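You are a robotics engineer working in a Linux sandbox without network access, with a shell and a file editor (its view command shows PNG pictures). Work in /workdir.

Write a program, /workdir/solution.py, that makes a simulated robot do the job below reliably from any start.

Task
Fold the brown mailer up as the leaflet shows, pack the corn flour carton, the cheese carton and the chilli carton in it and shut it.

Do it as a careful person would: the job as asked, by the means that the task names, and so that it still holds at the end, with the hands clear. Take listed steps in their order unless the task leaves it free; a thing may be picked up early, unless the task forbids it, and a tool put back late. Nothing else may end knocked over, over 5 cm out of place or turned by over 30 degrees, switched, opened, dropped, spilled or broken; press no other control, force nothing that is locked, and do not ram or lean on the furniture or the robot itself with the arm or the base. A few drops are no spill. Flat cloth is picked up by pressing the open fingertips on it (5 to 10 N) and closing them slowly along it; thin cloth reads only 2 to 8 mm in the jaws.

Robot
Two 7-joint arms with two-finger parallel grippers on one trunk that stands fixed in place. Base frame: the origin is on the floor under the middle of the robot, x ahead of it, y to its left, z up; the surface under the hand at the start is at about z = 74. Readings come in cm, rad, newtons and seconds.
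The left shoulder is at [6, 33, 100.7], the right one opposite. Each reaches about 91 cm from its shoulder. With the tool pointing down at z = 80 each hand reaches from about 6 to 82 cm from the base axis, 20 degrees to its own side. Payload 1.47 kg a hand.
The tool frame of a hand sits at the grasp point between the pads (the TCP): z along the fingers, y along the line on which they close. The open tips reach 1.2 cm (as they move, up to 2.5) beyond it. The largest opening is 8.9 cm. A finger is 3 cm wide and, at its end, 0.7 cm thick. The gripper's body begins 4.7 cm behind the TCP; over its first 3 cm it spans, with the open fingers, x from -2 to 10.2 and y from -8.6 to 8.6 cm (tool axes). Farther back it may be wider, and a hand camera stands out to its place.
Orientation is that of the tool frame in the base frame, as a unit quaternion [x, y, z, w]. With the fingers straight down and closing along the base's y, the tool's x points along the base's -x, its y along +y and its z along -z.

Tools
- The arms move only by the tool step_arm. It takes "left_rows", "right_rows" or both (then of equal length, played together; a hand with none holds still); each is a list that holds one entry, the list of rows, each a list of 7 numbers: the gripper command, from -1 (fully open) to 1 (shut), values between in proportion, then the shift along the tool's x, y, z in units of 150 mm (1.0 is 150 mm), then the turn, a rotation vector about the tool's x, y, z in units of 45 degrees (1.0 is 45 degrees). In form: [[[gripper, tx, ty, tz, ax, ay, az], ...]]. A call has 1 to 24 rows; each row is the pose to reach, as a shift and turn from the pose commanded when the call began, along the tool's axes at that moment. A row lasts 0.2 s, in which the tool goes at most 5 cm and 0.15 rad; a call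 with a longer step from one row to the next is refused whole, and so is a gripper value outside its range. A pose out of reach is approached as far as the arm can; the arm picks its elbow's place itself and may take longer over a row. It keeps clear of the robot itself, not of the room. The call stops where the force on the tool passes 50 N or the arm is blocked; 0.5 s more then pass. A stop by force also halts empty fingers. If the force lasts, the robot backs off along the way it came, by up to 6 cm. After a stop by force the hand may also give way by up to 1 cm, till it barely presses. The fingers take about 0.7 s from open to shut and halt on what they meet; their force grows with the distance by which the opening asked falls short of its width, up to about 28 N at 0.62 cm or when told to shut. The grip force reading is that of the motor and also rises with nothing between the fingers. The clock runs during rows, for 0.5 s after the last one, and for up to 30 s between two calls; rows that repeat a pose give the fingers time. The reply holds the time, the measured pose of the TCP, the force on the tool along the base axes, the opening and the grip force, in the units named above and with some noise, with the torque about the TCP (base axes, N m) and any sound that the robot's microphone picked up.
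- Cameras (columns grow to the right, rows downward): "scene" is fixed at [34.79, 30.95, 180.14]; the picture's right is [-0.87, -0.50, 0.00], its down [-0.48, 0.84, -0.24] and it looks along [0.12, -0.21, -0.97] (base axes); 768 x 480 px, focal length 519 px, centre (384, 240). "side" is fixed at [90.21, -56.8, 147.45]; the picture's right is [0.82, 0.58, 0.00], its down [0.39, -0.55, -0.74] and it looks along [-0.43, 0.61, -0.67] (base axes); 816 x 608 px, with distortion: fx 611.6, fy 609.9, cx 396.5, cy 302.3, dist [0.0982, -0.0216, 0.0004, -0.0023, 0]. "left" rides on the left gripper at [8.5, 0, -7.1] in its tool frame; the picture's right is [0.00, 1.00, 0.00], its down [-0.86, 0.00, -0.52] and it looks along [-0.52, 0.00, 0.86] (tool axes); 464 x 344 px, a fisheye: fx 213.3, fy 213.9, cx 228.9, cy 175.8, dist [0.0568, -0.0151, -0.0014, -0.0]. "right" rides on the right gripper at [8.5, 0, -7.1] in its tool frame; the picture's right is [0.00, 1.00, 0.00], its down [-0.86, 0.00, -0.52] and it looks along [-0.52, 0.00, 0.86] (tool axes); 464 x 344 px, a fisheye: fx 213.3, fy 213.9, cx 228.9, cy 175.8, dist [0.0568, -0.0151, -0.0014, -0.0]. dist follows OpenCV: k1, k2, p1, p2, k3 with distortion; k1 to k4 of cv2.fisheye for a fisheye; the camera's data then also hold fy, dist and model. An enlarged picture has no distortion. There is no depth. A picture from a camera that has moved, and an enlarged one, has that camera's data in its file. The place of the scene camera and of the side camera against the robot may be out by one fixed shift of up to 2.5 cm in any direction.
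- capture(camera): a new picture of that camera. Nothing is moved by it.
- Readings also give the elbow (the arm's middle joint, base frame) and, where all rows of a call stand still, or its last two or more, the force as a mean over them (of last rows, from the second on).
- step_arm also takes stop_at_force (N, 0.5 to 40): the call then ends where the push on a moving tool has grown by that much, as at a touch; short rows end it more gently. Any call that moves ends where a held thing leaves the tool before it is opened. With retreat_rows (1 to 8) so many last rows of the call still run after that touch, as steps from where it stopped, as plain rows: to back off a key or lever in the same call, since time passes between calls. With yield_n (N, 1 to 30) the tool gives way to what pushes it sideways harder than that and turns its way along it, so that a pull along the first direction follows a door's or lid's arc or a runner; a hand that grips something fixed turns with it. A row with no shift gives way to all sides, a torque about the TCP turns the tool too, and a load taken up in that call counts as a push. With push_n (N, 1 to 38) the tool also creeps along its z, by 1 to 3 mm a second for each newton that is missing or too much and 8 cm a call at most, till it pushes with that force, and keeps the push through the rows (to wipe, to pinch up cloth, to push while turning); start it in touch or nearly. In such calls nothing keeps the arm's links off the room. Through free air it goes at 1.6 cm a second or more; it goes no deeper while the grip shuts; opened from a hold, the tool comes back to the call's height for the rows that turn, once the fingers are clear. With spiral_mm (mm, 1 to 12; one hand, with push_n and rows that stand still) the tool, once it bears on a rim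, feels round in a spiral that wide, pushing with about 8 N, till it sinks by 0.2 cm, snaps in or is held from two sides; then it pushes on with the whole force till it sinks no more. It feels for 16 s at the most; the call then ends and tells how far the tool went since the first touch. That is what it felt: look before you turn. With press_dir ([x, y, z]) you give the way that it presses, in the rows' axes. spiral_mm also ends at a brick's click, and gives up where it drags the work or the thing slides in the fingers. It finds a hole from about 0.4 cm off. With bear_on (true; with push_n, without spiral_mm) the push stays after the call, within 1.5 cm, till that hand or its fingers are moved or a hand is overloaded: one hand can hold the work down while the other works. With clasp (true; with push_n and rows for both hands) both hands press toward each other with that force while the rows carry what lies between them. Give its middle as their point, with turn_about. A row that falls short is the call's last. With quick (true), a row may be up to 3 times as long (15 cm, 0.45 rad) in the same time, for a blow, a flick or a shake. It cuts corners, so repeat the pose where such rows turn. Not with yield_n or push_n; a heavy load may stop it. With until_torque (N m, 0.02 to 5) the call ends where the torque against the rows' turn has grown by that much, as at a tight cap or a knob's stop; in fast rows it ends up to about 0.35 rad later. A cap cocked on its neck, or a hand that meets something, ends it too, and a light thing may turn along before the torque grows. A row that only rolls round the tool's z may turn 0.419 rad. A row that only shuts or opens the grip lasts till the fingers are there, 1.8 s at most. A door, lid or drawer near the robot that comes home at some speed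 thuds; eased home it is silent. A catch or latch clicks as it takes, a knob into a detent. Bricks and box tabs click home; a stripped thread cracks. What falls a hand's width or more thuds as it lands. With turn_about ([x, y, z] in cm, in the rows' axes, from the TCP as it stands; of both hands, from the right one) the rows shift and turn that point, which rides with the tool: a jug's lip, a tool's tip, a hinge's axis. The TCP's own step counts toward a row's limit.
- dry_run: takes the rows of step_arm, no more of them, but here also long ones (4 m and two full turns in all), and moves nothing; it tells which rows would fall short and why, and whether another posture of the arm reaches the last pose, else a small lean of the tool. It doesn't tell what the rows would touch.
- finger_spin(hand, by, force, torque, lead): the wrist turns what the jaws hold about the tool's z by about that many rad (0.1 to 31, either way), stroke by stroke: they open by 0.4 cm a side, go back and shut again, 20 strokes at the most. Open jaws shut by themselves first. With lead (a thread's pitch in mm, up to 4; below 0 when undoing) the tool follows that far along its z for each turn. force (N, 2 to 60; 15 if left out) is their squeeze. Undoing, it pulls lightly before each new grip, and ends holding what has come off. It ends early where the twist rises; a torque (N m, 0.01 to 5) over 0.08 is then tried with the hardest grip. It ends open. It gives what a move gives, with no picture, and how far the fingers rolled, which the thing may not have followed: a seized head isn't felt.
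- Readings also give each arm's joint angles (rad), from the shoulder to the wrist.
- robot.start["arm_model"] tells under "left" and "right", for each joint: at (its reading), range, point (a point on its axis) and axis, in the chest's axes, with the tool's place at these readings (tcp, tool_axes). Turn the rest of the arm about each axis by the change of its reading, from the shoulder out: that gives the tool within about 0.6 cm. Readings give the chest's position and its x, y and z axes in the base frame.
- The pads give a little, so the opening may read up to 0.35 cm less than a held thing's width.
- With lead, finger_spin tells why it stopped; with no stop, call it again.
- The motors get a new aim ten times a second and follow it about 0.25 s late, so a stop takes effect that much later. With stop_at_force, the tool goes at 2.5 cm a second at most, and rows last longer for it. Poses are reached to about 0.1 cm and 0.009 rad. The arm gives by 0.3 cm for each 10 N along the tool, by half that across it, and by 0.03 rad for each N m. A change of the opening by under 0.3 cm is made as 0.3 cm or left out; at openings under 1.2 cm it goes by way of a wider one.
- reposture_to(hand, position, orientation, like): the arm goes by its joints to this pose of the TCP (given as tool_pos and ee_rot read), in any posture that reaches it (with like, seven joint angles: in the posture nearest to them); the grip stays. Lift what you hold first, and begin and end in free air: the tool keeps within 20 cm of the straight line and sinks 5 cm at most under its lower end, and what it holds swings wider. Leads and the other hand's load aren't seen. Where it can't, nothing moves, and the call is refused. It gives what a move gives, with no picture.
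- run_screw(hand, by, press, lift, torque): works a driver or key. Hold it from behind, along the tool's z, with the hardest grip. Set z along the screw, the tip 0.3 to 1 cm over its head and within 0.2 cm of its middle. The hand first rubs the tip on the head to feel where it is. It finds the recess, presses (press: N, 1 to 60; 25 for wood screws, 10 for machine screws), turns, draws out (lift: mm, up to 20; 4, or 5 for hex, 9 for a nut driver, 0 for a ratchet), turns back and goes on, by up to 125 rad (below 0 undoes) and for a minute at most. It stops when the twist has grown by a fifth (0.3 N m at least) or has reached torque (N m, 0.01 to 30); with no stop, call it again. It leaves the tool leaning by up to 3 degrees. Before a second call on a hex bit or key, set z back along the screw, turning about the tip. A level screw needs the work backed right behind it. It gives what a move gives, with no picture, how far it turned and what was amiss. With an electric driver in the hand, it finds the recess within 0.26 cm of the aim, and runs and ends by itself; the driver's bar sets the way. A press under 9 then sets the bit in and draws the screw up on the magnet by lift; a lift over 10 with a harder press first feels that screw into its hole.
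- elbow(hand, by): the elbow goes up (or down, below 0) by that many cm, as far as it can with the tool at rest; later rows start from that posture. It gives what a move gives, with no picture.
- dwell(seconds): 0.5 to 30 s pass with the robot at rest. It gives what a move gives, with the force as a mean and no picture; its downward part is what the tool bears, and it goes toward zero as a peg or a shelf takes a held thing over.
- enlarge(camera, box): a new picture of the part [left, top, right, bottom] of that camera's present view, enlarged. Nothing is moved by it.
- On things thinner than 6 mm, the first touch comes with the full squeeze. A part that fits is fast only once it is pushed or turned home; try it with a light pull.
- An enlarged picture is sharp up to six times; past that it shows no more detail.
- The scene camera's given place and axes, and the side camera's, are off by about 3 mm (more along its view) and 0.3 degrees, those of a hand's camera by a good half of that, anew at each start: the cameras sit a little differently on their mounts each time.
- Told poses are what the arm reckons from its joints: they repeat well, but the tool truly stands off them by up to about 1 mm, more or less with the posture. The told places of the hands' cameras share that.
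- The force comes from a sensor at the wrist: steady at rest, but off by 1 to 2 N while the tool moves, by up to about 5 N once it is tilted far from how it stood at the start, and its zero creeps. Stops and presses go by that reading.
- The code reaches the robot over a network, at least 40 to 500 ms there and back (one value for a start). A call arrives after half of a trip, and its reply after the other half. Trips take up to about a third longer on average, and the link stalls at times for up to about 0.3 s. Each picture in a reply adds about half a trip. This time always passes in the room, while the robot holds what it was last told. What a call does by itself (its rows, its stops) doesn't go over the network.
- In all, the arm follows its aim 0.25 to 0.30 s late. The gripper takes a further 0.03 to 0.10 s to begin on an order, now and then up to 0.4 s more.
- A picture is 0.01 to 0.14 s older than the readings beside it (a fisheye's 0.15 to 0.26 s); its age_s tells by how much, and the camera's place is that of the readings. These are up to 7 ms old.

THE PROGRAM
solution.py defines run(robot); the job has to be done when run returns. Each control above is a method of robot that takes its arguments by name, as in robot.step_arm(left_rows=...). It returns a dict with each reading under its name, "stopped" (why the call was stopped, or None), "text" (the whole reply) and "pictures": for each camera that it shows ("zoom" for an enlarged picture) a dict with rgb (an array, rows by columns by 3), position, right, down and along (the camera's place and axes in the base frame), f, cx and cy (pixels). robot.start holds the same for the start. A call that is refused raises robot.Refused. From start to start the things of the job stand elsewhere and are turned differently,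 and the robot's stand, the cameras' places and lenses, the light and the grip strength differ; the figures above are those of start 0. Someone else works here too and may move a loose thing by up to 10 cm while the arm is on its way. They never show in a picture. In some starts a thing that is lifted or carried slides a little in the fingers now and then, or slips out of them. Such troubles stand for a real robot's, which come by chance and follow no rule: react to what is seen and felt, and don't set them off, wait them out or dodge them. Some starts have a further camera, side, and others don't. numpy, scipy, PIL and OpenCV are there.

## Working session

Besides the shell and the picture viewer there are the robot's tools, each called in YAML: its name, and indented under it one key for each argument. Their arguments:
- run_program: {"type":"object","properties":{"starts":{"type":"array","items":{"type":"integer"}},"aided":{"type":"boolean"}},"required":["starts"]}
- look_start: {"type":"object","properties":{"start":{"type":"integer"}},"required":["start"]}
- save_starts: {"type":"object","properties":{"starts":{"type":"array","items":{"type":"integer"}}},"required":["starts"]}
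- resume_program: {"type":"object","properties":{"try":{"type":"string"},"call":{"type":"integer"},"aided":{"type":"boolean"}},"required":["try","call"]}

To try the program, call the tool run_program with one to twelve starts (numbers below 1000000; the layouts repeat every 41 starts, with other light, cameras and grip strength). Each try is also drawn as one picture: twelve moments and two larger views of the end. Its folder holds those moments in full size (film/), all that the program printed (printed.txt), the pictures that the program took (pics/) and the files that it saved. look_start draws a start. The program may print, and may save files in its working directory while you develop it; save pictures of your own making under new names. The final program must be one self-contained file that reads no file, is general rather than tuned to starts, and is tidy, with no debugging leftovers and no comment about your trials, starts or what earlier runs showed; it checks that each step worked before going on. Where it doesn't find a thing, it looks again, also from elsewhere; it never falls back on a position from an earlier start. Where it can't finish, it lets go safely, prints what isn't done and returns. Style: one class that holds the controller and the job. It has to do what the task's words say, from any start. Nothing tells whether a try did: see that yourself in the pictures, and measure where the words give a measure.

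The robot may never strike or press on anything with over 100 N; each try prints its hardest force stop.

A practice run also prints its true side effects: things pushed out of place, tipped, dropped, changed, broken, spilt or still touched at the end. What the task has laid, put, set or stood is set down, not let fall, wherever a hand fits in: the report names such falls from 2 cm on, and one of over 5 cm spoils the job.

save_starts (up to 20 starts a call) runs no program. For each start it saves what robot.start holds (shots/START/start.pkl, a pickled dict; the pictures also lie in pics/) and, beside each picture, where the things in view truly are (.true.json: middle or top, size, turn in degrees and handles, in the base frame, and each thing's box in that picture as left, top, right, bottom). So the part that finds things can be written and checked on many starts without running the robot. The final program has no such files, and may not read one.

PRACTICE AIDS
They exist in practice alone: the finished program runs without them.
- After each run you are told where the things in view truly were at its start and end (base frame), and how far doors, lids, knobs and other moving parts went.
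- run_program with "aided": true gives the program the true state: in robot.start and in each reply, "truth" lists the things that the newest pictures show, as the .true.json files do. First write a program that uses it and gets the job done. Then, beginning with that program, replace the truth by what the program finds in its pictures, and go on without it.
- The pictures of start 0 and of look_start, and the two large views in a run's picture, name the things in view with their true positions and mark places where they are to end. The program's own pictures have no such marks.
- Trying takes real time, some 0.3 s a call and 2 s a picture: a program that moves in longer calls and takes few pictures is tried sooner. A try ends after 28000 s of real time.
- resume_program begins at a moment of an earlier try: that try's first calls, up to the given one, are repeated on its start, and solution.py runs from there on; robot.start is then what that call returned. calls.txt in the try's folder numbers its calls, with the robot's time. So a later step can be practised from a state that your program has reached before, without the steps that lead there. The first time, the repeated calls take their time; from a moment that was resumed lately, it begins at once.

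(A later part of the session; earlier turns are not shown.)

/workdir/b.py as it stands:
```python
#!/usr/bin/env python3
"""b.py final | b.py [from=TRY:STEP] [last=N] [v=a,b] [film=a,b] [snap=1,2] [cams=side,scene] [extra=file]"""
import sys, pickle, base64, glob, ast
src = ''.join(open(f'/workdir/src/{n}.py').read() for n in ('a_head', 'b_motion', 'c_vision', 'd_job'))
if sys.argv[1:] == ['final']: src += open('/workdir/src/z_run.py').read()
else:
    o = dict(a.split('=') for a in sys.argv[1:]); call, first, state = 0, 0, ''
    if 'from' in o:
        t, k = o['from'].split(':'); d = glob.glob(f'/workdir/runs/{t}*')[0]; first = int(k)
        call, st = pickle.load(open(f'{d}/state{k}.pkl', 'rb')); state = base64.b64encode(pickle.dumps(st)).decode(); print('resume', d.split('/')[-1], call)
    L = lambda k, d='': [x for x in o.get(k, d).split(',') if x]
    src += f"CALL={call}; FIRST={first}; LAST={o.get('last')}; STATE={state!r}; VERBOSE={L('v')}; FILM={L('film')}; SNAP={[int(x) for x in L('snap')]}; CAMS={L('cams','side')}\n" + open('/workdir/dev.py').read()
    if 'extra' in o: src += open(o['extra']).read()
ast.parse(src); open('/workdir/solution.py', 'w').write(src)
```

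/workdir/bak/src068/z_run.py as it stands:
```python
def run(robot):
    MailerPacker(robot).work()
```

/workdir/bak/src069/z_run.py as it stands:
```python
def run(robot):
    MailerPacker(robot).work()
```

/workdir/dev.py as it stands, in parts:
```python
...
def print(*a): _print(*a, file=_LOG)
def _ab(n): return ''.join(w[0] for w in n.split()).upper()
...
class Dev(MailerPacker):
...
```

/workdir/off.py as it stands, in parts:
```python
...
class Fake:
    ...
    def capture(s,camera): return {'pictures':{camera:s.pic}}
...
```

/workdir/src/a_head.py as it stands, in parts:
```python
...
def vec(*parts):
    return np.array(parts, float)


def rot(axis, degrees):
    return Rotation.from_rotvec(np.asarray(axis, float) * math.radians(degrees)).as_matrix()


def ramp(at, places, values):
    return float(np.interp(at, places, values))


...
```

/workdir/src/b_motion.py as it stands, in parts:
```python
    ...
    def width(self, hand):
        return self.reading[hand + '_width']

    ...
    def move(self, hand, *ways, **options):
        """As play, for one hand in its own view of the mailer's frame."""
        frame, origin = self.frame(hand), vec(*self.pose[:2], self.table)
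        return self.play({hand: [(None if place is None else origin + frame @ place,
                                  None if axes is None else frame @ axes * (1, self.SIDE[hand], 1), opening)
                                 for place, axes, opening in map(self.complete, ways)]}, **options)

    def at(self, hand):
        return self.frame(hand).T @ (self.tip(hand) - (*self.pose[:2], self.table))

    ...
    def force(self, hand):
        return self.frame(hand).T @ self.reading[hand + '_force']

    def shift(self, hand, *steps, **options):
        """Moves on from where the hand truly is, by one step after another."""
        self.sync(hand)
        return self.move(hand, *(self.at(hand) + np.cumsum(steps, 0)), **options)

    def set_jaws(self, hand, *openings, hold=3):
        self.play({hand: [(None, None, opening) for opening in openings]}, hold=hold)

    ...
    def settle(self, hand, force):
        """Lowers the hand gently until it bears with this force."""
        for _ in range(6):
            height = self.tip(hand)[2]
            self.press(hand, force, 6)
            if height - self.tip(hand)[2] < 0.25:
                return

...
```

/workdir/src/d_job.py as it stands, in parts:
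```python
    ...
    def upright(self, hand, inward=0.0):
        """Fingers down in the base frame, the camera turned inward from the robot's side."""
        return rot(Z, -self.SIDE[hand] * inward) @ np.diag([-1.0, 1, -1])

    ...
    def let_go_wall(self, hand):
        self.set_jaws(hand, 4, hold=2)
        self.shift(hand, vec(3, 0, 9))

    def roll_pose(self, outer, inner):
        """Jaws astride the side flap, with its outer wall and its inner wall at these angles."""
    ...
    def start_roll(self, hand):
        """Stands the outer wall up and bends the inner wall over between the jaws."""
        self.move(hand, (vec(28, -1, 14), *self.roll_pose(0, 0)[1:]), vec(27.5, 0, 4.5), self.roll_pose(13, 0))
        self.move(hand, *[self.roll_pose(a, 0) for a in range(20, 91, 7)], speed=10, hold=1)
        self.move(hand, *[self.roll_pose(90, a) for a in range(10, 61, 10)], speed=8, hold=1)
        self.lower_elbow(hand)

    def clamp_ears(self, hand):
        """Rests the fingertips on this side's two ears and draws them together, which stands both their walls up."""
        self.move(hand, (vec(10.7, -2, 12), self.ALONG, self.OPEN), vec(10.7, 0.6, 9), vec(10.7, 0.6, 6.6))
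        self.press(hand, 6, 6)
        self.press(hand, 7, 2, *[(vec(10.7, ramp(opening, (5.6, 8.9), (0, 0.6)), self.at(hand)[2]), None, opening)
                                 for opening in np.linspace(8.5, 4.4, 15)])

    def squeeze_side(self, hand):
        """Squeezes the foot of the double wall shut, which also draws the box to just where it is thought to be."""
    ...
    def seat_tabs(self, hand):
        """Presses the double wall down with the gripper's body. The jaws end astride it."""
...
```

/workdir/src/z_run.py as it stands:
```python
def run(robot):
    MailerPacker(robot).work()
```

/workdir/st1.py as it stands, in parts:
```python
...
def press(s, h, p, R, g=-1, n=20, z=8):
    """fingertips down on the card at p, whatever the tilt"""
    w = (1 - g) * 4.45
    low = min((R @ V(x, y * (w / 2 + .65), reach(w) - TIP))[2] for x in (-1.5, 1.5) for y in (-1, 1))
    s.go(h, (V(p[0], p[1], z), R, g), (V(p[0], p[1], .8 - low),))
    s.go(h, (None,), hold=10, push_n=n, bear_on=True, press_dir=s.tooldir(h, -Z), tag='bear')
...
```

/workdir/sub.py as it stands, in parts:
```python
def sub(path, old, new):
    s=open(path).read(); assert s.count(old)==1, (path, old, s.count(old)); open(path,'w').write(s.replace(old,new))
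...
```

```bash
cd /workdir && cut -c1-260 runs/072_start12/log.txt; sed -n '/^9 /,$p' runs/070_start12/log.txt | head; grep -A40 "#189" runs/070_start12/full.txt | cut -d'|' -f1 | cut -c1-170 | head -20
```

```text
9 rolling the right side wall #190 t=0 real=0
[ 47.8  -3.3 -88.8]
clamped: [ 8.6 -0.   7.2] F[ 1.2 -0.4  1. ] w6.0 | o:[10.6  0.   5.4] F[ 0.  -0.2  6.9] w4.53 c0 ROW=90 RWT=44 RIW=10 RFE=90(44.7,-13.7,3.3) RBE=90(51.8,-13.6,3.3) M [48.1, -3.2, 74.1] -89.0
roll70: [ 8.4 -0.   6.5] F[-0.1  0.1  2.1] w6.36 | o:[10.6  0.   5.4] F[ 0.2 -0.2  6.9] w4.53 c0 ROW=90 RWT=52 RIW=11 RFE=90(44.7,-13.7,3.3) RBE=90(51.8,-13.6,3.3) M [48.1, -3.2, 74.1] -89.0
roll80: [8.2 0.  5.8] F[-0.2 -0.8  1.9] w6.36 | o:[10.6  0.   5.4] F[ 0.1 -0.1  6.9] w4.53 c0 ROW=90 RWT=62 RIW=11 RFE=90(44.7,-13.7,3.3) RBE=90(51.8,-13.6,3.3) M [48.1, -3.2, 74.1] -89.0
roll90: [ 8.2 -0.   5.1] F[-0.1  0.   1.6] w6.33 | o:[10.6  0.   5.4] F[ 0.  -0.1  6.7] w4.53 c0 ROW=90 RWT=72 RIW=10 RFE=90(44.7,-13.7,3.3) RBE=90(51.8,-13.6,3.3) M [48.1, -3.2, 74.1] -89.0
roll100: [8.2 0.  4.5] F[-0.5 -0.9  1.1] w6.09 | o:[10.6  0.   5.4] F[ 0.2 -0.1  6.8] w4.53 c0 ROW=90 RWT=82 RIW=10 RFE=90(44.7,-13.7,3.3) RBE=90(51.8,-13.6,3.3) M [48.1, -3.2, 74.1] -89.0
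roll110: [ 8.2 -0.   3.9] F[0.  0.8 1.1] w5.79 | o:[10.6  0.   5.4] F[ 0.3 -0.2  6.9] w4.53 c0 ROW=90 RWT=94 RIW=9 RFE=90(44.7,-13.7,3.3) RBE=90(51.8,-13.6,3.3) M [48.1, -3.2, 74.1] -89.0
roll120: [ 8.3 -0.   3.4] F[-1.1 -0.3  1.6] w5.52 | o:[10.6  0.   5.4] F[-0.1 -0.1  6.8] w4.53 c0 ROW=90 RWT=99 RIW=14 RFE=90(44.7,-13.7,3.3) RBE=90(51.8,-13.6,3.3) M [48.1, -3.2, 74.1] -89.0
roll130: [ 8.5 -0.   2.8] F[-1.2  0.1  1.3] w5.07 | o:[10.6  0.   5.4] F[ 0.  -0.1  6.7] w4.53 c0 ROW=90 RWT=99 RIW=26 RFE=90(44.7,-13.7,3.3) RBE=90(51.8,-13.6,3.3) M [48.1, -3.2, 74.1] -89.0
roll140: [8.8 0.  2.3] F[-0.6  0.7  1.6] w4.47 | o:[10.6  0.   5.4] F[ 0.2 -0.2  6.8] w4.53 c0 ROW=90 RWT=99 RIW=38 RFE=90(44.7,-13.7,3.3) RBE=90(51.8,-13.6,3.3) M [48.1, -3.2, 74.1] -89.0
roll150: [9.1 0.  1.7] F[-0.8 -0.5  0.8] w3.57 | o:[10.6  0.   5.4] F[ 0.  -0.3  6.8] w4.53 c0 ROW=90 RWT=99 RIW=50 RFE=90(44.8,-13.7,3.3) RBE=90(51.8,-13.6,3.3) M [48.1, -3.2, 74.1] -89.0
roll160: [9.5 0.  1.5] F[-1.4 -0.3  0.6] w2.73 | o:[10.6  0.   5.4] F[ 0.1 -0.4  6.8] w4.53 c0 ROW=90 RWT=99 RIW=61 RFE=90(44.8,-13.8,3.3) RBE=90(51.9,-13.6,3.3) M [48.1, -3.2, 74.1] -89.0
2.2: [9.9 0.  1.4] F[-4.3  1.4  1.5] w2.61 | o:[10.6  0.   5.4] F[-0.4 -0.   6.8] w4.53 c0 ROW=89 RWT=98 RIW=64 RFE=90(44.8,-13.8,3.3) RBE=90(51.8,-13.7,3.3) M [48.1, -3.2, 74.1] -89.0
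1.5: [10.2 -0.   1.5] F[-4.5  1.   1.4] w2.19 | o:[10.6  0.   5.4] F[-1.1 -0.2  6.4] w4.53 c0 ROW=89 RWT=86 RIW=80 RFE=90(44.8,-13.9,3.3) RBE=90(51.9,-13.8,3.3) M [48.1, -3.3, 74.1] -89.0
sq: [10.5 -0.   1.5] F[ 1.6 -1.3  5.3] w0.93 | o:[10.6  0.   5.4] F[-0.7 -0.3  6.3] w4.53 c0 ROW=90 RWT=71 RIW=109 RFE=90(44.9,-13.9,3.2) RBE=90(51.9,-13.8,3.3) M [48.1, -3.4, 74.1] -89.0
   #233 seat_tabs:992 l:[10.6  0.   5.4] F[-0.7 -0.   6.2] w4.53 r:[10.4  0.2  1.4] F[ 1.8 -3.   9.5] w1.32 ['heard: click, click']
seat: [10.4 -0.   2.3] F[-0.4  0.3 -0.2] w2.52 | o:[10.6  0.   5.4] F[-0.3 -0.5  6.5] w4.53 c2 ROW=90 RWT=91 RIW=89 RFE=90(44.8,-13.9,3.2) RBE=90(51.9,-13.8,3.3) M [48.1, -3.3, 74.2] -89.0
FAILED RuntimeError('end') 
  [fail #239] M48.1,-3.3,-89 
9 rolling the right side wall #190 t=404 real=661
FAILED RuntimeError('the right side wall did not lock') 
  [fail #248] M47.8,-3.4,-90 LBE=84 LFE=88 LOW=38 RBE=90 RFE=90 RIW=107 ROW=89 RWT=59
   #189 REPOSTURE right [ 1.4 -0.6 -1.1  2.2 -0.6  1.3 -2.6] -> [ 1.2 -0.5 -1.   2.2 -0.5  1.2 -2.7]
   #191 start_roll:963 r:[22.6 -0.   2.1] F[-0.2 -0.1  0. ] w0.0  
   #192 start_roll:964 r:[11.4 -0.  11.2] F[ 0.3 -0.1  0.1] w0.0  
   #193 start_roll:965 r:[ 8.6 -0.   7.2] F[0.  0.2 2.9] w6.03  
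   #195 let_go_wall:912 l:[ 5.7 -7.   2.9] F[-0.1 -0.1 -0.6] w3.99  
   #196 let_go_wall:913 l:[ 8.7 -6.9 11.9] F[ 0.  -0.3 -0.5] w3.99  
   #197 clamp_ears:970 l:[10.7  0.6  6.6] F[-0.3  0.3 -0.3] w8.88  
   #198 clamp_ears:971 l:[10.7  0.7  5.7] F[0.1 0.4 5. ] w8.97  
   #199 clamp_ears:972 l:[10.6 -0.   5.1] F[ 0.5 -1.3  7.4] w4.65  
   #200 lock_side:1001 l:[10.6 -0.   5.1] F[ 0.4 -1.2  7.7] w4.65 r:[9.5 0.  1.5] F[-1.9  0.5 -0.6] w2.67  
   #201 lock_side:1002 l:[10.6 -0.   5.1] F[ 0.2 -1.   7.5] w4.65 r:[10.2 -0.   1.5] F[-2.3 -0.1 -1.4] w1.56  
   #202 squeeze_side:982 l:[10.6 -0.   5.1] F[ 0.1 -0.5  7. ] w4.59 r:[10.5 -0.   1.5] F[ 1.1  0.7 -0.8] w0.93  
   #203 seat_tabs:990 l:[10.6 -0.   5.1] F[-0.4 -0.3  6.8] w4.59 r:[10.5 -0.   1.5] F[-1.4  0.3  0.5] w1.35  
   #204 seat_tabs:991 l:[10.6 -0.   5.1] F[-0.1 -0.2  6.8] w4.59 r:[10.5  0.3  2. ] F[-1.2 -0.5 -0.6] w1.35  
   #205 seat_tabs:992 l:[10.6 -0.   5.1] F[ 0.  -0.2  6.7] w4.59 r:[10.4  0.3  1.5] F[ 1.6 -3.7 11.7] w1.32  
   #206 seat_tabs:992 l:[10.6 -0.   5.1] F[-0.1 -0.2  6.7] w4.59 r:[10.4  0.3  1.5] F[ 1.1 -2.8  9.6] w1.32  
   #207 seat_tabs:993 l:[10.6 -0.   5.1] F[-0.1  0.1  6.2] w4.59 r:[10.3  0.3  1.5] F[ 5.7 -7.2 26.6] w1.35  
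   #208 seat_tabs:994 l:[10.6 -0.   5.1] F[ 0.  -0.5  6.8] w4.59 r:[10.3  0.3  1.5] F[0.1 0.6 0.5] w2.43  
   #209 seat_tabs:995 l:[10.6 -0.   5.1] F[-0.4 -0.2  6.5] w4.59 r:[10.4 -0.   2.4] F[-1.3  0.3 -0.7] w2.49  
   #210 seat_tabs:996 l:[10.6 -0.   5.1] F[-0.8 -0.1  6.4] w4.59 r:[10.4 -0.   2.3] F[-1.2 -0.2  0. ] w2.49  
```

```bash
cd /workdir && cat > x9t.py <<'EOF'
def st(s, h, tag):
    s.robot.fresh = {}
    want = [f'{h} {n}' for n in ('outer wall', 'wall top', 'inner wall', 'front ear', 'back ear')]
    for c in (s.OTHER[h], 'side', 'scene', h):
        s.robot.capture(camera=c); f = s.robot.fresh
        if all(n in f for n in want) and (tag not in ('clamped', 'sq') or ('front wall' in f and 'back wall' in f)): break
    e = s.OTHER[h]
    print(f"{tag}: {s.at(h)} F{s.force(h)} w{s.width(h)} | o:{s.at(e)} F{s.force(e)} w{s.width(e)} c{s.clicks}", *[f"{_ab(n)}={f[n]['now']:.1f}" + (f"({f[n]['centre'][0]},{f[n]['centre'][2]-74:.1f})" if 'ear' in n else '') for n in want + ['front wall', 'back wall'] if n in f], 'M', f.get('brown mailer', {}).get('centre'))
def first_side(s, hand):
    h = s.OTHER[hand]
    s.start_roll(hand); s.let_go_wall(h)
    s.move(h, (vec(10.7, -2, 12), s.ALONG, s.OPEN), vec(10.7, 0.6, 9), vec(10.7, 0.6, 6.6))
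    s.press(h, 6, 6)
    s.press(h, 7, 2, *[(vec(10.7, ramp(w, (5.6, 8.9), (BIAS, 0.6)), s.at(h)[2]), None, w) for w in np.linspace(8.5, END, 15)])
    st(s, hand, 'clamped')
    s.move(hand, *[s.roll_pose(90, a) for a in range(70, 121, 10)], speed=8, hold=1); st(s, hand, 'roll120')
    s.move(hand, *[s.roll_pose(90, a) for a in range(130, 161, 10)], speed=8, hold=1); st(s, hand, 'roll160')
    s.move(hand, (vec(9.9, 0, 1.4), None, 2.2), (vec(10.2, 0, 1.5), None, 1.5), speed=4, hold=2); st(s, hand, '1.5')
    s.squeeze_side(hand); st(s, hand, 'sq')
    s.seat_tabs(hand); st(s, hand, 'seat')
    raise RuntimeError('end')
Dev.first_side = first_side
Dev.let_go = lambda s: None
EOF
(echo "END=3.6; BIAS=0"; cat x9t.py) > x9.py; ./b.py from=070_start12:9 last=10 extra=x9.py
```

```text
resume 070_start12 190
```

resume_program:
  try: "070_start12"
  call: 190
  aided: true

```text
start 12: the program ran to its end; ended at 501 s after 48 calls; force stops 0; side effects: tb box left front ear is still touched; tb box left back ear is still touched; picture: runs/073_start12/film.png
truly, at the start (base frame, cm): brown mailer middle [47.6, -5.0, 74.1], turned -103.0 degrees; corn flour carton middle [51.3, 31.9, 75.0], turned 40.0 degrees; brown mailer inside top [47.9, -5.1, 74.3], turned -103.0 degrees; cheese carton middle [46.0, -37.6, 74.9], turned -8.0 degrees; chilli carton middle [75.0, -25.9, 74.9], turned 178.0 degrees; brown mailer right inner wall middle [42.7, -25.7, 74.1], turned to 0.0 degrees (shut 90.0, open 0.0); brown mailer right wall top middle [43.5, -22.2, 74.1], turned to 0.0 degrees (shut 90.0, open 0.0); brown mailer right back ear middle [53.8, -20.2, 74.1], turned to 0.0 degrees (shut 90.0, open 0.0); brown mailer right outer wall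 middle [44.3, -18.8, 74.1], turned to 0.0 degrees (shut 90.0, open 0.0); brown mailer right lid wing middle [63.5, -21.3, 74.1], turned to 0.0 degrees (shut 90.0, open 0.0); brown mailer right front ear middle [35.2, -15.9, 74.1], turned to -0.0 degrees (shut 90.0, open 0.0); brown mailer left front ear middle [41.4, 10.2, 74.1], turned to -0.0 degrees (shut 90.0, open 0.0); brown mailer back wall middle [57.0, -7.2, 74.1], turned to -0.0 degrees (shut 90.0, open 0.0); brown mailer front wall middle [38.2, -2.8, 74.1], turned to 0.0 degrees (shut 90.0, open 0.0); brown mailer left outer wall middle [50.8, 8.7, 74.1], turned to 0.0 degrees (shut 90.0, open 0.0); brown mailer lid middle [66.2, -9.4, 74.1], turned to -0.0 degrees (shut 90.0, open 0.0)
truly, at the end (base frame, cm): brown mailer middle [48.1, -3.5, 74.2], turned -89.0 degrees; corn flour carton middle [51.0, 32.9, 75.0], turned 20.0 degrees; brown mailer inside top [48.5, -3.5, 74.3], turned -89.0 degrees; cheese carton middle [47.0, -39.0, 74.9], turned -20.0 degrees; chilli carton middle [65.1, -39.1, 74.9], turned 160.0 degrees; brown mailer right inner wall middle [48.3, -13.5, 77.7], turned to 106.7 degrees (shut 90.0, open 0.0); brown mailer right outer wall middle [48.3, -14.4, 77.4], turned to 89.7 degrees (shut 90.0, open 0.0); brown mailer right wall top middle [48.3, -14.0, 80.8], turned to 69.6 degrees (shut 90.0, open 0.0); brown mailer left front ear middle [44.5, 7.1, 77.2], turned to 87.3 degrees (shut 90.0, open 0.0); brown mailer left back ear middle [51.5, 7.3, 77.3], turned to 84.5 degrees (shut 90.0, open 0.0); brown mailer left outer wall middle [47.9, 10.0, 76.0], turned to 34.2 degrees (shut 90.0, open 0.0); brown mailer left wall top middle [47.8, 13.0, 78.0], turned to 1.2 degrees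 (shut 90.0, open 0.0); brown mailer left lid wing middle [54.6, 8.7, 87.0], turned to -0.7 degrees (shut 90.0, open 0.0); brown mailer left inner wall middle [47.8, 15.8, 80.1], turned to 1.2 degrees (shut 90.0, open 0.0); brown mailer right lid wing middle [54.9, -15.5, 87.0], turned to 1.3 degrees (shut 90.0, open 0.0); brown mailer front wall middle [41.8, -3.6, 77.4], turned to 91.2 degrees (shut 90.0, open 0.0)
truly, parts that move: brown mailer right inner wall turns from 90 (shut) to 0 (open) degrees: 0 at the start, 0 to 110.8 on the way, 106.7 at the end; brown mailer right wall top turns from 90 (shut) to 0 (open) degrees: 0 at the start, 0 to 99.1 on the way, 69.6 at the end; brown mailer right back ear turns from 90 (shut) to 0 (open) degrees: 0 at the start, 0 to 109.9 on the way, 90 at the end; brown mailer right outer wall turns from 90 (shut) to 0 (open) degrees: 0 at the start, 0 to 97.4 on the way, 89.7 at the end; brown mailer right lid wing turns from 90 (shut) to 0 (open) degrees: 0 at the start, 0 to 1.3 on the way, 1.3 at the end; brown mailer right front ear turns from 90 (shut) to 0 (open) degrees: -0 at the start, -0 to 120.2 on the way, 89.6 at the end; brown mailer left front ear turns from 90 (shut) to 0 (open) degrees: -0 at the start, -0 to 88.5 on the way, 87.3 at the end; brown mailer back wall turns from 90 (shut) to 0 (open) degrees: -0 at the start, -0 to 64.1 on the way, 64 at the end
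```

```bash
cd /workdir && cut -c1-260 runs/073_start12/log.txt
```

```text
9 rolling the right side wall #190 t=0 real=0
   #200 first_side:1301 l:[10.7  0.1  5.3] F[-0.1 -0.2  5.1] w3.69 ['HELD-LEFT']
clamped: [ 8.6 -0.   7.2] F[ 1.1 -0.2  0.7] w6.0 | o:[10.7  0.1  5.3] F[-0.1 -0.2  5.1] w3.69 c0 ROW=90.4 RWT=43.4 RIW=9.9 RFE=90.0(44.8,3.2) RBE=90.0(51.9,3.4) FW=90.7 M [48.1, -3.2, 74.1]
roll120: [ 8.3 -0.   3.4] F[-0.5 -0.8  1.8] w5.49 | o:[10.7  0.1  5.3] F[-0.2 -0.   4.8] w3.69 c0 ROW=90.4 RWT=99.1 RIW=12.6 FW=90.8 M [48.1, -3.2, 74.1]
roll160: [9.5 0.  1.5] F[-1.5  0.3  0.6] w2.91 | o:[10.7  0.1  5.3] F[ 0.  -0.1  4.9] w3.69 c0 ROW=90.3 RWT=99.0 RIW=59.7 RFE=89.9(44.8,3.2) FW=91.0 M [48.1, -3.1, 74.1]
1.5: [10.2 -0.   1.5] F[-3.   0.5  0.4] w2.28 | o:[10.7  0.1  5.3] F[-1.7 -0.1  5.1] w3.69 c0 ROW=89.0 RWT=87.9 RIW=77.2 RFE=89.6(44.8,3.2) M [48.0, -3.5, 74.1]
sq: [10.5 -0.   0.9] F[2.7 0.4 0. ] w0.93 | o:[10.7  0.1  5.3] F[-0.6 -0.   6.5] w3.72 c0 ROW=90.0 RWT=69.3 RIW=110.8 RFE=89.6(44.9,3.2) M [48.1, -3.4, 74.2]
seat: [10.4 -0.   2.3] F[ 0.1 -0.  -0.8] w2.52 | o:[10.7  0.1  5.3] F[-0.9 -0.2  6.4] w3.72 c0 ROW=89.7 RWT=69.6 RIW=106.7 RFE=89.6(44.8,3.2) FW=91.2 M [48.1, -3.5, 74.2]
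FAILED RuntimeError('end') 
  [fail #238] M48.1,-3.5,-89 
```

```bash
cd /workdir && python3 - <<'EOF'
t=open('x9t.py').read()
t=t.replace("""    raise RuntimeError('end')""","""    if not s.clicks:
        s.shift(h, 2 * Z, speed=8); st(s, hand, 'clamped')
        for k in range(2):
            s.squeeze_side(hand); st(s, hand, 'sq')
            s.seat_tabs(hand); st(s, hand, 'seat')
            if s.clicks: break
    raise RuntimeError('end')""")
open('x9t.py','w').write(t)
EOF
(echo "END=3.6; BIAS=0"; cat x9t.py) > x9.py; ./b.py from=070_start12:9 last=10 extra=x9.py
```

```text
resume 070_start12 190
```

resume_program:
  try: "070_start12"
  call: 190
  aided: true

```text
start 12: the program ran to its end; ended at 561 s after 82 calls; force stops 0; side effects: tb box left front ear is still touched; tb box right side is still touched; tb box right inner is still touched; picture: runs/074_start12/film.png
truly, at the start (base frame, cm): brown mailer middle [47.6, -5.0, 74.1], turned -103.0 degrees; corn flour carton middle [51.3, 31.9, 75.0], turned 40.0 degrees; brown mailer inside top [47.9, -5.1, 74.3], turned -103.0 degrees; cheese carton middle [46.0, -37.6, 74.9], turned -8.0 degrees; chilli carton middle [75.0, -25.9, 74.9], turned 178.0 degrees; brown mailer right inner wall middle [42.7, -25.7, 74.1], turned to 0.0 degrees (shut 90.0, open 0.0); brown mailer right wall top middle [43.5, -22.2, 74.1], turned to 0.0 degrees (shut 90.0, open 0.0); brown mailer right back ear middle [53.8, -20.2, 74.1], turned to 0.0 degrees (shut 90.0, open 0.0); brown mailer right outer wall middle [44.3, -18.8, 74.1], turned to 0.0 degrees (shut 90.0, open 0.0); brown mailer right lid wing middle [63.5, -21.3, 74.1], turned to 0.0 degrees (shut 90.0, open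 0.0); brown mailer right front ear middle [35.2, -15.9, 74.1], turned to -0.0 degrees (shut 90.0, open 0.0); brown mailer left front ear middle [41.4, 10.2, 74.1], turned to -0.0 degrees (shut 90.0, open 0.0); brown mailer back wall middle [57.0, -7.2, 74.1], turned to -0.0 degrees (shut 90.0, open 0.0); brown mailer front wall middle [38.2, -2.8, 74.1], turned to 0.0 degrees (shut 90.0, open 0.0); brown mailer left outer wall middle [50.8, 8.7, 74.1], turned to 0.0 degrees (shut 90.0, open 0.0); brown mailer lid middle [66.2, -9.4, 74.1], turned to -0.0 degrees (shut 90.0, open 0.0)
truly, at the end (base frame, cm): brown mailer middle [48.9, -3.9, 74.8], turned -88.0 degrees; corn flour carton middle [51.0, 32.9, 75.0], turned 20.0 degrees; brown mailer inside top [49.3, -3.9, 74.9], turned -88.0 degrees; cheese carton middle [47.0, -39.0, 74.9], turned -20.0 degrees; chilli carton middle [65.1, -39.1, 74.9], turned 160.0 degrees; brown mailer right inner wall middle [49.5, -13.2, 78.7], turned to 103.5 degrees (shut 90.0, open 0.0); brown mailer right outer wall middle [49.6, -14.7, 78.3], turned to 89.2 degrees (shut 90.0, open 0.0); brown mailer right front ear middle [45.6, -14.5, 78.7], turned to 89.4 degrees (shut 90.0, open 0.0); brown mailer right wall top middle [49.8, -14.3, 81.7], turned to 60.5 degrees (shut 90.0, open 0.0); brown mailer right back ear middle [53.5, -14.2, 78.2], turned to 89.4 degrees (shut 90.0, open 0.0); brown mailer left front ear middle [44.8, 6.7, 78.3], turned to 86.0 degrees (shut 90.0, open 0.0); brown mailer left wall top middle [48.6, 12.3, 78.8], turned to 1.0 degrees (shut 90.0, open 0.0); brown mailer left outer wall middle [48.5, 9.5, 76.6], turned to 39.5 degrees (shut 90.0, open 0.0); brown mailer left back ear middle [52.7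, 7.2, 77.8], turned to 82.3 degrees (shut 90.0, open 0.0); brown mailer left inner wall middle [48.6, 15.0, 81.1], turned to 1.1 degrees (shut 90.0, open 0.0); brown mailer left lid wing middle [57.5, 8.8, 86.7], turned to -0.8 degrees (shut 90.0, open 0.0)
truly, parts that move: brown mailer right inner wall turns from 90 (shut) to 0 (open) degrees: 0 at the start, 0 to 117 on the way, 103.5 at the end; brown mailer right wall top turns from 90 (shut) to 0 (open) degrees: 0 at the start, 0 to 73.5 on the way, 60.5 at the end; brown mailer right back ear turns from 90 (shut) to 0 (open) degrees: 0 at the start, 0 to 109.9 on the way, 89.4 at the end; brown mailer right outer wall turns from 90 (shut) to 0 (open) degrees: 0 at the start, 0 to 97.4 on the way, 89.2 at the end; brown mailer right lid wing turns from 90 (shut) to 0 (open) degrees: 0 at the start, 0 to 1.3 on the way, 1.2 at the end; brown mailer right front ear turns from 90 (shut) to 0 (open) degrees: -0 at the start, -0 to 120.2 on the way, 89.4 at the end; brown mailer left front ear turns from 90 (shut) to 0 (open) degrees: -0 at the start, -0 to 88.5 on the way, 86 at the end; brown mailer back wall turns from 90 (shut) to 0 (open) degrees: -0 at the start, -0 to 64.1 on the way, 64 at the end
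```

```bash
cd /workdir && cut -c1-260 runs/074_start12/log.txt
```

```text
9 rolling the right side wall #190 t=0 real=0
clamped: [ 8.6 -0.   7.2] F[ 1.1 -0.1  1. ] w6.0 | o:[10.6 -0.1  5.2] F[ 0.4 -1.2  7.6] w3.69 c0 ROW=90.4 RWT=44.0 RIW=10.0 RFE=90.0(44.9,3.2) RBE=90.0(51.9,3.4) FW=92.1 M [48.1, -3.2, 74.1]
roll120: [ 8.3 -0.   3.4] F[-0.4 -0.4  1.8] w5.55 | o:[10.6 -0.1  5.2] F[-0.4 -1.   6.8] w3.69 c0 ROW=90.0 RWT=68.8 RIW=48.1 FW=91.3 M [48.1, -3.2, 74.1]
roll160: [9.5 0.  1.5] F[-1.4 -0.3  0.5] w2.97 | o:[10.6 -0.1  5.2] F[ 0.3 -0.6  7.2] w3.69 c0 ROW=88.5 RWT=73.5 RIW=86.5 RFE=89.5(44.9,3.2) FW=91.3 M [48.1, -3.1, 74.1]
   #215 first_side:1305 r:[10.2 -0.   1.5] F[-1.6  0.5 -0.5] w1.59 ['HELD-LEFT']
1.5: [10.2 -0.   1.5] F[-1.6  0.5 -0.5] w1.59 | o:[10.6 -0.1  5.2] F[0.1 0.3 2.8] w3.6 c0 ROW=89.4 RWT=72.4 RIW=100.8 RFE=89.6(44.9,3.3) M [48.1, -3.2, 74.2]
sq: [10.5 -0.   1.5] F[ 1.1  0.6 -0.2] w0.93 | o:[10.6 -0.1  5.2] F[ 0.3 -0.2  4.6] w3.63 c0 ROW=90.0 RWT=68.6 RIW=111.4 RFE=89.6(44.9,3.2) M [48.1, -3.2, 74.2]
seat: [10.4 -0.   2.3] F[-1.2 -0.2  0.2] w2.49 | o:[10.6 -0.1  5.2] F[-1.2 -0.   4.3] w3.6 c0 ROW=89.1 RWT=63.4 RIW=103.0 RFE=89.6(44.9,3.2) FW=91.1 M [48.2, -3.4, 74.1]
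clamped: [10.4 -0.   2.3] F[ 0.   0.  -0.7] w2.49 | o:[10.7 -0.1  7.2] F[-0.1 -0.1 -0.3] w3.51 c0 ROW=89.0 RWT=61.6 RIW=99.5 RFE=89.4(44.4,3.6) FW=82.1 M [48.2, -3.9, 74.2]
sq: [10.5 -0.   1.5] F[-0.1  0.4 -0.3] w0.93 | o:[10.7 -0.1  7.2] F[ 0.   0.  -0.2] w3.51 c0 ROW=90.2 RWT=63.5 RIW=116.3 RFE=89.8(44.4,3.6) M [48.2, -3.3, 74.2]
seat: [10.4 -0.   2.3] F[-0.6  0.5 -0.9] w2.49 | o:[10.7 -0.1  7.2] F[0.2 0.3 0.1] w3.51 c0 ROW=89.2 RWT=60.9 RIW=103.0 RFE=89.4(45.1,4.8) FW=82.2 M [48.3, -3.9, 74.9]
sq: [10.5 -0.   1.5] F[-0.2  0.  -0.6] w0.93 | o:[10.7 -0.1  7.2] F[0.2 0.2 0.1] w3.51 c0 ROW=90.3 RWT=62.8 RIW=117.0 RFE=89.8(45.0,3.8) RBE=89.8(52.9,3.7) FW=82.8 M [48.6, -3.2, 74.3]
seat: [10.4 -0.   2.3] F[ 0.1  0.2 -0.9] w2.49 | o:[10.7 -0.1  7.2] F[0.1 0.  0.4] w3.51 c0 ROW=89.2 RWT=60.5 RIW=103.5 RFE=89.4(45.6,4.7) RBE=89.4(53.5,4.2) M [48.9, -3.8, 74.8]
FAILED RuntimeError('end') 
  [fail #272] M48.9,-3.8,-88 tilt4 
```

```bash
cd /workdir && python3 - <<'EOF'
t=open('x9t.py').read()
t=t.replace("""    st(s, hand, 'clamped')
    s.move(hand, *[s.roll""","""    st(s, hand, 'clamped')
    s.move(h, (s.at(h) + vec(0, EY, 0), None, END + EASE), hold=3) if not PUSH else s.press(h, PUSH, 3, (s.at(h) + vec(0, EY, 0), None, END + EASE))
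    st(s, hand, 'clamped')
    s.move(hand, *[s.roll""",1)
t=t.replace("s.shift(h, 2 * Z, speed=8); st(s, hand, 'clamped')","pass")
open('x9t.py','w').write(t)
EOF
(echo "END=3.8; BIAS=0; EASE=1.3; EY=0; PUSH=5"; cat x9t.py) > x9.py; ./b.py from=070_start12:9 last=10 extra=x9.py
```

```text
resume 070_start12 190
```

resume_program:
  try: "070_start12"
  call: 190
  aided: true

```text
start 12: the program ran to its end; ended at 519 s after 51 calls; force stops 0; side effects: tb box left front ear is still touched; tb box left back ear is still touched; tb box left dust is still touched; picture: runs/075_start12/film.png
truly, at the start (base frame, cm): brown mailer middle [47.6, -5.0, 74.1], turned -103.0 degrees; corn flour carton middle [51.3, 31.9, 75.0], turned 40.0 degrees; brown mailer inside top [47.9, -5.1, 74.3], turned -103.0 degrees; cheese carton middle [46.0, -37.6, 74.9], turned -8.0 degrees; chilli carton middle [75.0, -25.9, 74.9], turned 178.0 degrees; brown mailer right inner wall middle [42.7, -25.7, 74.1], turned to 0.0 degrees (shut 90.0, open 0.0); brown mailer right wall top middle [43.5, -22.2, 74.1], turned to 0.0 degrees (shut 90.0, open 0.0); brown mailer right back ear middle [53.8, -20.2, 74.1], turned to 0.0 degrees (shut 90.0, open 0.0); brown mailer right outer wall middle [44.3, -18.8, 74.1], turned to 0.0 degrees (shut 90.0, open 0.0); brown mailer right lid wing middle [63.5, -21.3, 74.1], turned to 0.0 degrees (shut 90.0, open 0.0); brown mailer right front ear middle [35.2, -15.9, 74.1], turned to -0.0 degrees (shut 90.0, open 0.0); brown mailer left front ear middle [41.4, 10.2, 74.1], turned to -0.0 degrees (shut 90.0, open 0.0); brown mailer back wall middle [57.0, -7.2, 74.1], turned to -0.0 degrees (shut 90.0, open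 0.0); brown mailer front wall middle [38.2, -2.8, 74.1], turned to 0.0 degrees (shut 90.0, open 0.0); brown mailer left outer wall middle [50.8, 8.7, 74.1], turned to 0.0 degrees (shut 90.0, open 0.0); brown mailer lid middle [66.2, -9.4, 74.1], turned to -0.0 degrees (shut 90.0, open 0.0)
truly, at the end (base frame, cm): brown mailer middle [48.1, -3.5, 74.1], turned -89.0 degrees; corn flour carton middle [51.0, 32.9, 75.0], turned 20.0 degrees; brown mailer inside top [48.5, -3.5, 74.3], turned -89.0 degrees; cheese carton middle [47.0, -39.0, 74.9], turned -20.0 degrees; chilli carton middle [65.1, -39.1, 74.9], turned 160.0 degrees; brown mailer right inner wall middle [48.3, -13.6, 77.4], turned to 89.2 degrees (shut 90.0, open 0.0); brown mailer right outer wall middle [48.3, -14.3, 77.4], turned to 89.6 degrees (shut 90.0, open 0.0); brown mailer right wall top middle [48.3, -14.0, 80.7], turned to 90.1 degrees (shut 90.0, open 0.0); brown mailer right front ear middle [44.7, -14.1, 77.4], turned to 89.6 degrees (shut 90.0, open 0.0); brown mailer left front ear middle [44.3, 7.2, 77.4], turned to 84.4 degrees (shut 90.0, open 0.0); brown mailer left back ear middle [51.6, 7.4, 77.4], turned to 82.4 degrees (shut 90.0, open 0.0); brown mailer left outer wall middle [47.9, 10.0, 76.1], turned to 36.9 degrees (shut 90.0, open 0.0); brown mailer left wall top middle [47.8, 12.8, 78.3], turned to 1.2 degrees (shut 90.0, open 0.0); brown mailer left inner wall middle [47.8, 15.6, 80.5], turned to 1.2 degrees (shut 90.0, open 0.0); brown mailer left lid wing middle [55.1, 8.8, 87.0], turned to -0.7 degrees (shut 90.0, open 0.0); brown mailer right lid wing middle [55.4, -15.5, 87.0], turned to 1.3 degrees (shut 90.0, open 0.0)
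truly, parts that move: brown mailer right inner wall turns from 90 (shut) to 0 (open) degrees: 0 at the start, 0 to 107.6 on the way, 89.2 at the end; brown mailer right wall top turns from 90 (shut) to 0 (open) degrees: 0 at the start, 0 to 98.8 on the way, 90.1 at the end; brown mailer right back ear turns from 90 (shut) to 0 (open) degrees: 0 at the start, 0 to 110.1 on the way, 90 at the end; brown mailer right outer wall turns from 90 (shut) to 0 (open) degrees: 0 at the start, 0 to 97.5 on the way, 89.6 at the end; brown mailer right lid wing turns from 90 (shut) to 0 (open) degrees: 0 at the start, 0 to 1.3 on the way, 1.3 at the end; brown mailer right front ear turns from 90 (shut) to 0 (open) degrees: -0 at the start, -0 to 121.4 on the way, 89.6 at the end; brown mailer left front ear turns from 90 (shut) to 0 (open) degrees: -0 at the start, -0 to 88.7 on the way, 84.4 at the end; brown mailer back wall turns from 90 (shut) to 0 (open) degrees: -0 at the start, -0 to 64.1 on the way, 64 at the end
```

```bash
cd /workdir && cut -c1-260 runs/075_start12/log.txt
```

```text
9 rolling the right side wall #190 t=0 real=0
clamped: [ 8.6 -0.   7.2] F[ 1.  -0.3  0.9] w6.0 | o:[10.7  0.   5.1] F[0.6 0.3 6.8] w3.96 c0 ROW=90.4 RWT=43.8 RIW=10.4 RFE=90.0(44.9,3.2) RBE=90.0(51.9,3.3) FW=92.1 M [48.1, -3.2, 74.1]
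clamped: [ 8.6 -0.   7.2] F[ 1.2 -0.4  1. ] w6.0 | o:[10.7 -0.   5.1] F[0.9 0.3 5.2] w5.25 c0 ROW=90.4 RWT=43.9 RIW=10.2 RFE=90.0(44.7,3.4) FW=88.2 M [48.1, -3.2, 74.1]
roll120: [ 8.3 -0.   3.4] F[-1.1  0.9  1.6] w5.55 | o:[10.7 -0.   5.1] F[ 0.2 -0.2  5.2] w5.25 c0 ROW=90.3 RWT=98.4 RIW=14.1 RFE=89.9(44.7,3.4) M [48.1, -3.2, 74.1]
   #215 first_side:1306 l:[10.7 -0.   5.1] F[-0.1 -0.4  3.4] w5.19 r:[9.5 0.  1.5] F[-1.5 -0.3  0.8] w2.97 ['HELD-LEFT']
roll160: [9.5 0.  1.5] F[-1.5 -0.3  0.8] w2.97 | o:[10.7 -0.   5.1] F[-0.1 -0.4  3.4] w5.19 c0 ROW=90.2 RWT=98.8 RIW=59.5 RFE=89.8(44.6,3.4) FW=87.1 M [48.1, -3.3, 74.1]
1.5: [10.2 -0.   1.5] F[-0.8 -0.6  2.5] w2.19 | o:[10.7 -0.   5.1] F[-0.2 -0.1  4.7] w5.19 c0 ROW=89.0 RWT=86.2 RIW=79.7 RFE=89.5(44.7,3.4) M [48.1, -3.6, 74.1]
sq: [10.5 -0.   1.5] F[2.2 0.1 5.7] w0.93 | o:[10.7 -0.   5.1] F[ 0.2 -0.1  5.1] w5.25 c0 ROW=90.2 RWT=72.6 RIW=107.6 RFE=89.8(44.7,3.4) M [48.1, -3.5, 74.1]
   #232 seat_tabs:992 l:[10.7 -0.   5.1] F[0.2 0.1 4.7] w5.19 r:[10.5  0.3  1.3] F[ 2.2 -3.  10.3] w1.35 ['heard: click, click']
seat: [10.4 -0.   2.3] F[ 0.2  0.3 -0.5] w2.52 | o:[10.7 -0.   5.1] F[-0.1  0.1  4.4] w5.19 c2 ROW=89.6 RWT=90.1 RIW=89.2 RFE=89.6(44.7,3.4) M [48.1, -3.5, 74.1]
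FAILED RuntimeError('end') 
  [fail #241] M48.1,-3.5,-89 
```

```bash
cd /workdir && (echo "END=3.8; BIAS=0; EASE=2.3; EY=0; PUSH=5"; cat x9t.py) > x9.py; ./b.py from=070_start12:9 last=10 extra=x9.py
```

```text
resume 070_start12 190
```

resume_program:
  try: "070_start12"
  call: 190
  aided: true

```text
start 12: the program ran to its end; ended at 506 s after 50 calls; force stops 0; side effects: tb box left front ear is still touched; tb box left back ear is still touched; picture: runs/076_start12/film.png
truly, at the start (base frame, cm): brown mailer middle [47.6, -5.0, 74.1], turned -103.0 degrees; corn flour carton middle [51.3, 31.9, 75.0], turned 40.0 degrees; brown mailer inside top [47.9, -5.1, 74.3], turned -103.0 degrees; cheese carton middle [46.0, -37.6, 74.9], turned -8.0 degrees; chilli carton middle [75.0, -25.9, 74.9], turned 178.0 degrees; brown mailer right inner wall middle [42.7, -25.7, 74.1], turned to 0.0 degrees (shut 90.0, open 0.0); brown mailer right wall top middle [43.5, -22.2, 74.1], turned to 0.0 degrees (shut 90.0, open 0.0); brown mailer right back ear middle [53.8, -20.2, 74.1], turned to 0.0 degrees (shut 90.0, open 0.0); brown mailer right outer wall middle [44.3, -18.8, 74.1], turned to 0.0 degrees (shut 90.0, open 0.0); brown mailer right lid wing middle [63.5, -21.3, 74.1], turned to 0.0 degrees (shut 90.0, open 0.0); brown mailer right front ear middle [35.2, -15.9, 74.1], turned to -0.0 degrees (shut 90.0, open 0.0); brown mailer left front ear middle [41.4, 10.2, 74.1], turned to -0.0 degrees (shut 90.0, open 0.0); brown mailer back wall middle [57.0, -7.2, 74.1], turned to -0.0 degrees (shut 90.0, open 0.0); brown mailer front wall middle [38.2, -2.8, 74.1], turned to 0.0 degrees (shut 90.0, open 0.0); brown mailer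 left outer wall middle [50.8, 8.7, 74.1], turned to 0.0 degrees (shut 90.0, open 0.0); brown mailer lid middle [66.2, -9.4, 74.1], turned to -0.0 degrees (shut 90.0, open 0.0)
truly, at the end (base frame, cm): brown mailer middle [48.1, -3.3, 74.1], turned -89.0 degrees; corn flour carton middle [51.0, 32.9, 75.0], turned 20.0 degrees; brown mailer inside top [48.5, -3.3, 74.3], turned -89.0 degrees; cheese carton middle [47.0, -39.0, 74.9], turned -20.0 degrees; chilli carton middle [65.1, -39.1, 74.9], turned 160.0 degrees; brown mailer right inner wall middle [48.4, -13.4, 77.5], turned to 91.8 degrees (shut 90.0, open 0.0); brown mailer right outer wall middle [48.4, -14.1, 77.4], turned to 89.6 degrees (shut 90.0, open 0.0); brown mailer right wall top middle [48.4, -13.8, 80.7], turned to 87.6 degrees (shut 90.0, open 0.0); brown mailer right front ear middle [44.6, -13.9, 77.4], turned to 89.5 degrees (shut 90.0, open 0.0); brown mailer left front ear middle [44.2, 7.4, 77.4], turned to 85.0 degrees (shut 90.0, open 0.0); brown mailer left back ear middle [51.6, 7.7, 77.4], turned to 81.9 degrees (shut 90.0, open 0.0); brown mailer left outer wall middle [47.8, 10.1, 76.2], turned to 38.7 degrees (shut 90.0, open 0.0); brown mailer left wall top middle [47.8, 12.9, 78.4], turned to 1.2 degrees (shut 90.0, open 0.0); brown mailer left inner wall middle [47.7, 15.6, 80.8], turned to 1.3 degrees (shut 90.0, open 0.0); brown mailer left lid wing middle [55.2, 9.0, 87.0], turned to -0.5 degrees (shut 90.0, open 0.0); brown mailer right lid wing middle [55.6, -15.3, 87.0], turned to 1.3 degrees (shut 90.0, open 0.0)
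truly, parts that move: brown mailer right inner wall turns from 90 (shut) to 0 (open) degrees: 0 at the start, 0 to 109 on the way, 91.8 at the end; brown mailer right wall top turns from 90 (shut) to 0 (open) degrees: 0 at the start, 0 to 88.8 on the way, 87.6 at the end; brown mailer right back ear turns from 90 (shut) to 0 (open) degrees: 0 at the start, 0 to 109.8 on the way, 90 at the end; brown mailer right outer wall turns from 90 (shut) to 0 (open) degrees: 0 at the start, 0 to 97.5 on the way, 89.6 at the end; brown mailer right lid wing turns from 90 (shut) to 0 (open) degrees: 0 at the start, 0 to 1.3 on the way, 1.3 at the end; brown mailer right front ear turns from 90 (shut) to 0 (open) degrees: -0 at the start, -0 to 120.9 on the way, 89.5 at the end; brown mailer left front ear turns from 90 (shut) to 0 (open) degrees: -0 at the start, -0 to 89.9 on the way, 85 at the end; brown mailer back wall turns from 90 (shut) to 0 (open) degrees: -0 at the start, -0 to 64.1 on the way, 64 at the end
```

```bash
cd /workdir && cut -c1-260 runs/076_start12/log.txt
```

```text
9 rolling the right side wall #190 t=0 real=0
clamped: [ 8.6 -0.   7.2] F[ 1.6 -0.2  0.8] w6.0 | o:[10.7 -0.1  5.1] F[-0.2 -0.1  7.2] w3.93 c0 ROW=90.4 RWT=42.0 RIW=10.7 RFE=90.0(44.9,3.2) RBE=90.0(51.9,3.3) FW=92.1 M [48.1, -3.0, 74.2]
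clamped: [ 8.6 -0.   7.2] F[ 1.6 -0.3  0.7] w6.0 | o:[10.7 -0.1  5.1] F[0.4 0.2 4.8] w6.36 c0 ROW=90.4 RWT=42.1 RIW=10.6 RFE=90.4(44.5,3.5) FW=84.1 M [48.1, -3.0, 74.1]
roll120: [ 8.3 -0.   3.4] F[-0.8  0.   1.5] w5.55 | o:[10.7 -0.1  5.1] F[ 0.  -0.4  4.4] w6.33 c0 ROW=90.2 RWT=78.0 RIW=38.2 RFE=89.8(44.5,3.6) M [48.1, -3.0, 74.1]
roll160: [9.5 0.  1.5] F[-1.7  0.   0.1] w2.91 | o:[10.7 -0.1  5.1] F[ 0.2 -0.4  4. ] w6.33 c0 ROW=89.8 RWT=87.1 RIW=73.9 RFE=89.6(44.5,3.5) FW=84.4 M [48.1, -3.0, 74.1]
1.5: [10.2 -0.   1.5] F[-2.2  0.7  0.6] w1.89 | o:[10.7 -0.1  5.1] F[-0.3 -0.2  4.3] w6.33 c0 ROW=89.1 RWT=77.8 RIW=92.1 RFE=89.5(44.5,3.5) M [48.1, -3.3, 74.1]
sq: [10.5 -0.   1.5] F[2.4 0.  1.9] w0.93 | o:[10.7 -0.1  5.1] F[0.3 0.2 3.6] w6.33 c0 ROW=90.0 RWT=71.1 RIW=109.0 RFE=89.6(44.6,3.5) M [48.1, -3.3, 74.1]
   #231 seat_tabs:992 r:[10.3  0.3  1.4] F[ 1.  -2.  11.2] w1.32 ['heard: click, click']
seat: [10.4 -0.   2.3] F[-0.2  0.2 -0.6] w2.52 | o:[10.7 -0.1  5.1] F[-0.2  0.4  3. ] w6.33 c2 ROW=89.6 RWT=87.6 RIW=91.8 RFE=89.5(44.6,3.4) M [48.1, -3.3, 74.1]
FAILED RuntimeError('end') 
  [fail #240] M48.1,-3.3,-89 
```

```bash
cd /workdir && cat sub.py
python3 - <<'EOF'
from sub import *
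sub(D, '''        """Rests the fingertips on this side's two ears and draws them together, which stands both their walls up."""
''', '''        """Rests the fingertips on this side's two ears and draws them together, which stands both their walls up.

        It then eases off a little: the side wall only rolls in while they are just short of upright.
        """
''')
sub(D, '''                                 for opening in np.linspace(8.5, 4.4, 15)])
''', '''                                 for opening in np.linspace(8.5, 3.8, 15)])
        self.press(hand, 5, 3, (None, None, 5))
''')
EOF
cat > x10.py <<'EOF'
exec_marker = 0
EOF
python3 - <<'EOF'
t=open('/workdir/x9t.py').read()
head=t[:t.index('def first_side')]
open('/workdir/x10.py','w').write(head+'''def first_side(s, hand):
    h = s.OTHER[hand]
    s.start_roll(hand); s.let_go_wall(h)
    s.move(h, (vec(10.7, -2, 12), s.ALONG, s.OPEN), vec(10.7, 0.6, 9), vec(10.7, 0.6, 6.6))
    s.press(h, 6, 6)
    s.press(h, 7, 2, *[(vec(10.7, ramp(w, (5.6, 8.9), (0, 0.6)), s.at(h)[2]), None, w) for w in np.linspace(8.5, 3.8, 15)])
    st(s, hand, 'clamped')
    s.move(hand, *[s.roll_pose(90, a) for a in range(70, 161, 10)], speed=8, hold=1); st(s, hand, 'roll160')
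    s.move(hand, (vec(9.9, 0, 1.4), None, 2.2), (vec(10.2, 0, 1.5), None, 1.5), speed=4, hold=2); st(s, hand, '1.5')
    s.squeeze_side(hand); st(s, hand, 'sq')
    s.seat_tabs(hand); st(s, hand, 'seat')
    if not s.clicks:
        s.press(h, 5, 3, (None, None, 5)); st(s, hand, 'clamped')
        s.squeeze_side(hand); st(s, hand, 'sq')
        s.set_jaws(hand, 1.35, hold=2)
        s.move(hand, vec(10.48, 0, 1.5), (vec(10.48, 0.3, 2), rot(X, 24) @ s.ACROSS), speed=5, hold=1)
        s.settle(hand, 10); st(s, hand, 'on')
        s.press(hand, 25, 12); st(s, hand, 'p25')
        for w in (1.0, 0):
            if s.clicks: break
            s.press(hand, 25, 12, (None, None, w)); st(s, hand, f'w{w}')
        if not s.clicks:
            s.press(hand, 25, 12, (None, None, 1.05)); st(s, hand, f'w1.05')
        s.set_jaws(hand, 2.5, hold=2); st(s, hand, 'open')
    raise RuntimeError('end')
Dev.first_side = first_side
Dev.let_go = lambda s: None
''')
EOF
./b.py from=070_start12:9 last=10 extra=x10.py
```

```text
def sub(path, old, new):
    s=open(path).read(); assert s.count(old)==1, (path, old, s.count(old)); open(path,'w').write(s.replace(old,new))
def between(path, a, b, new):
    s=open(path).read(); i=s.index(a); j=s.index(b,i); open(path,'w').write(s[:i]+new+s[j:])
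A,B,C,D=('/workdir/src/'+n+'.py' for n in ('a_head','b_motion','c_vision','d_job'))
resume 070_start12 190
```

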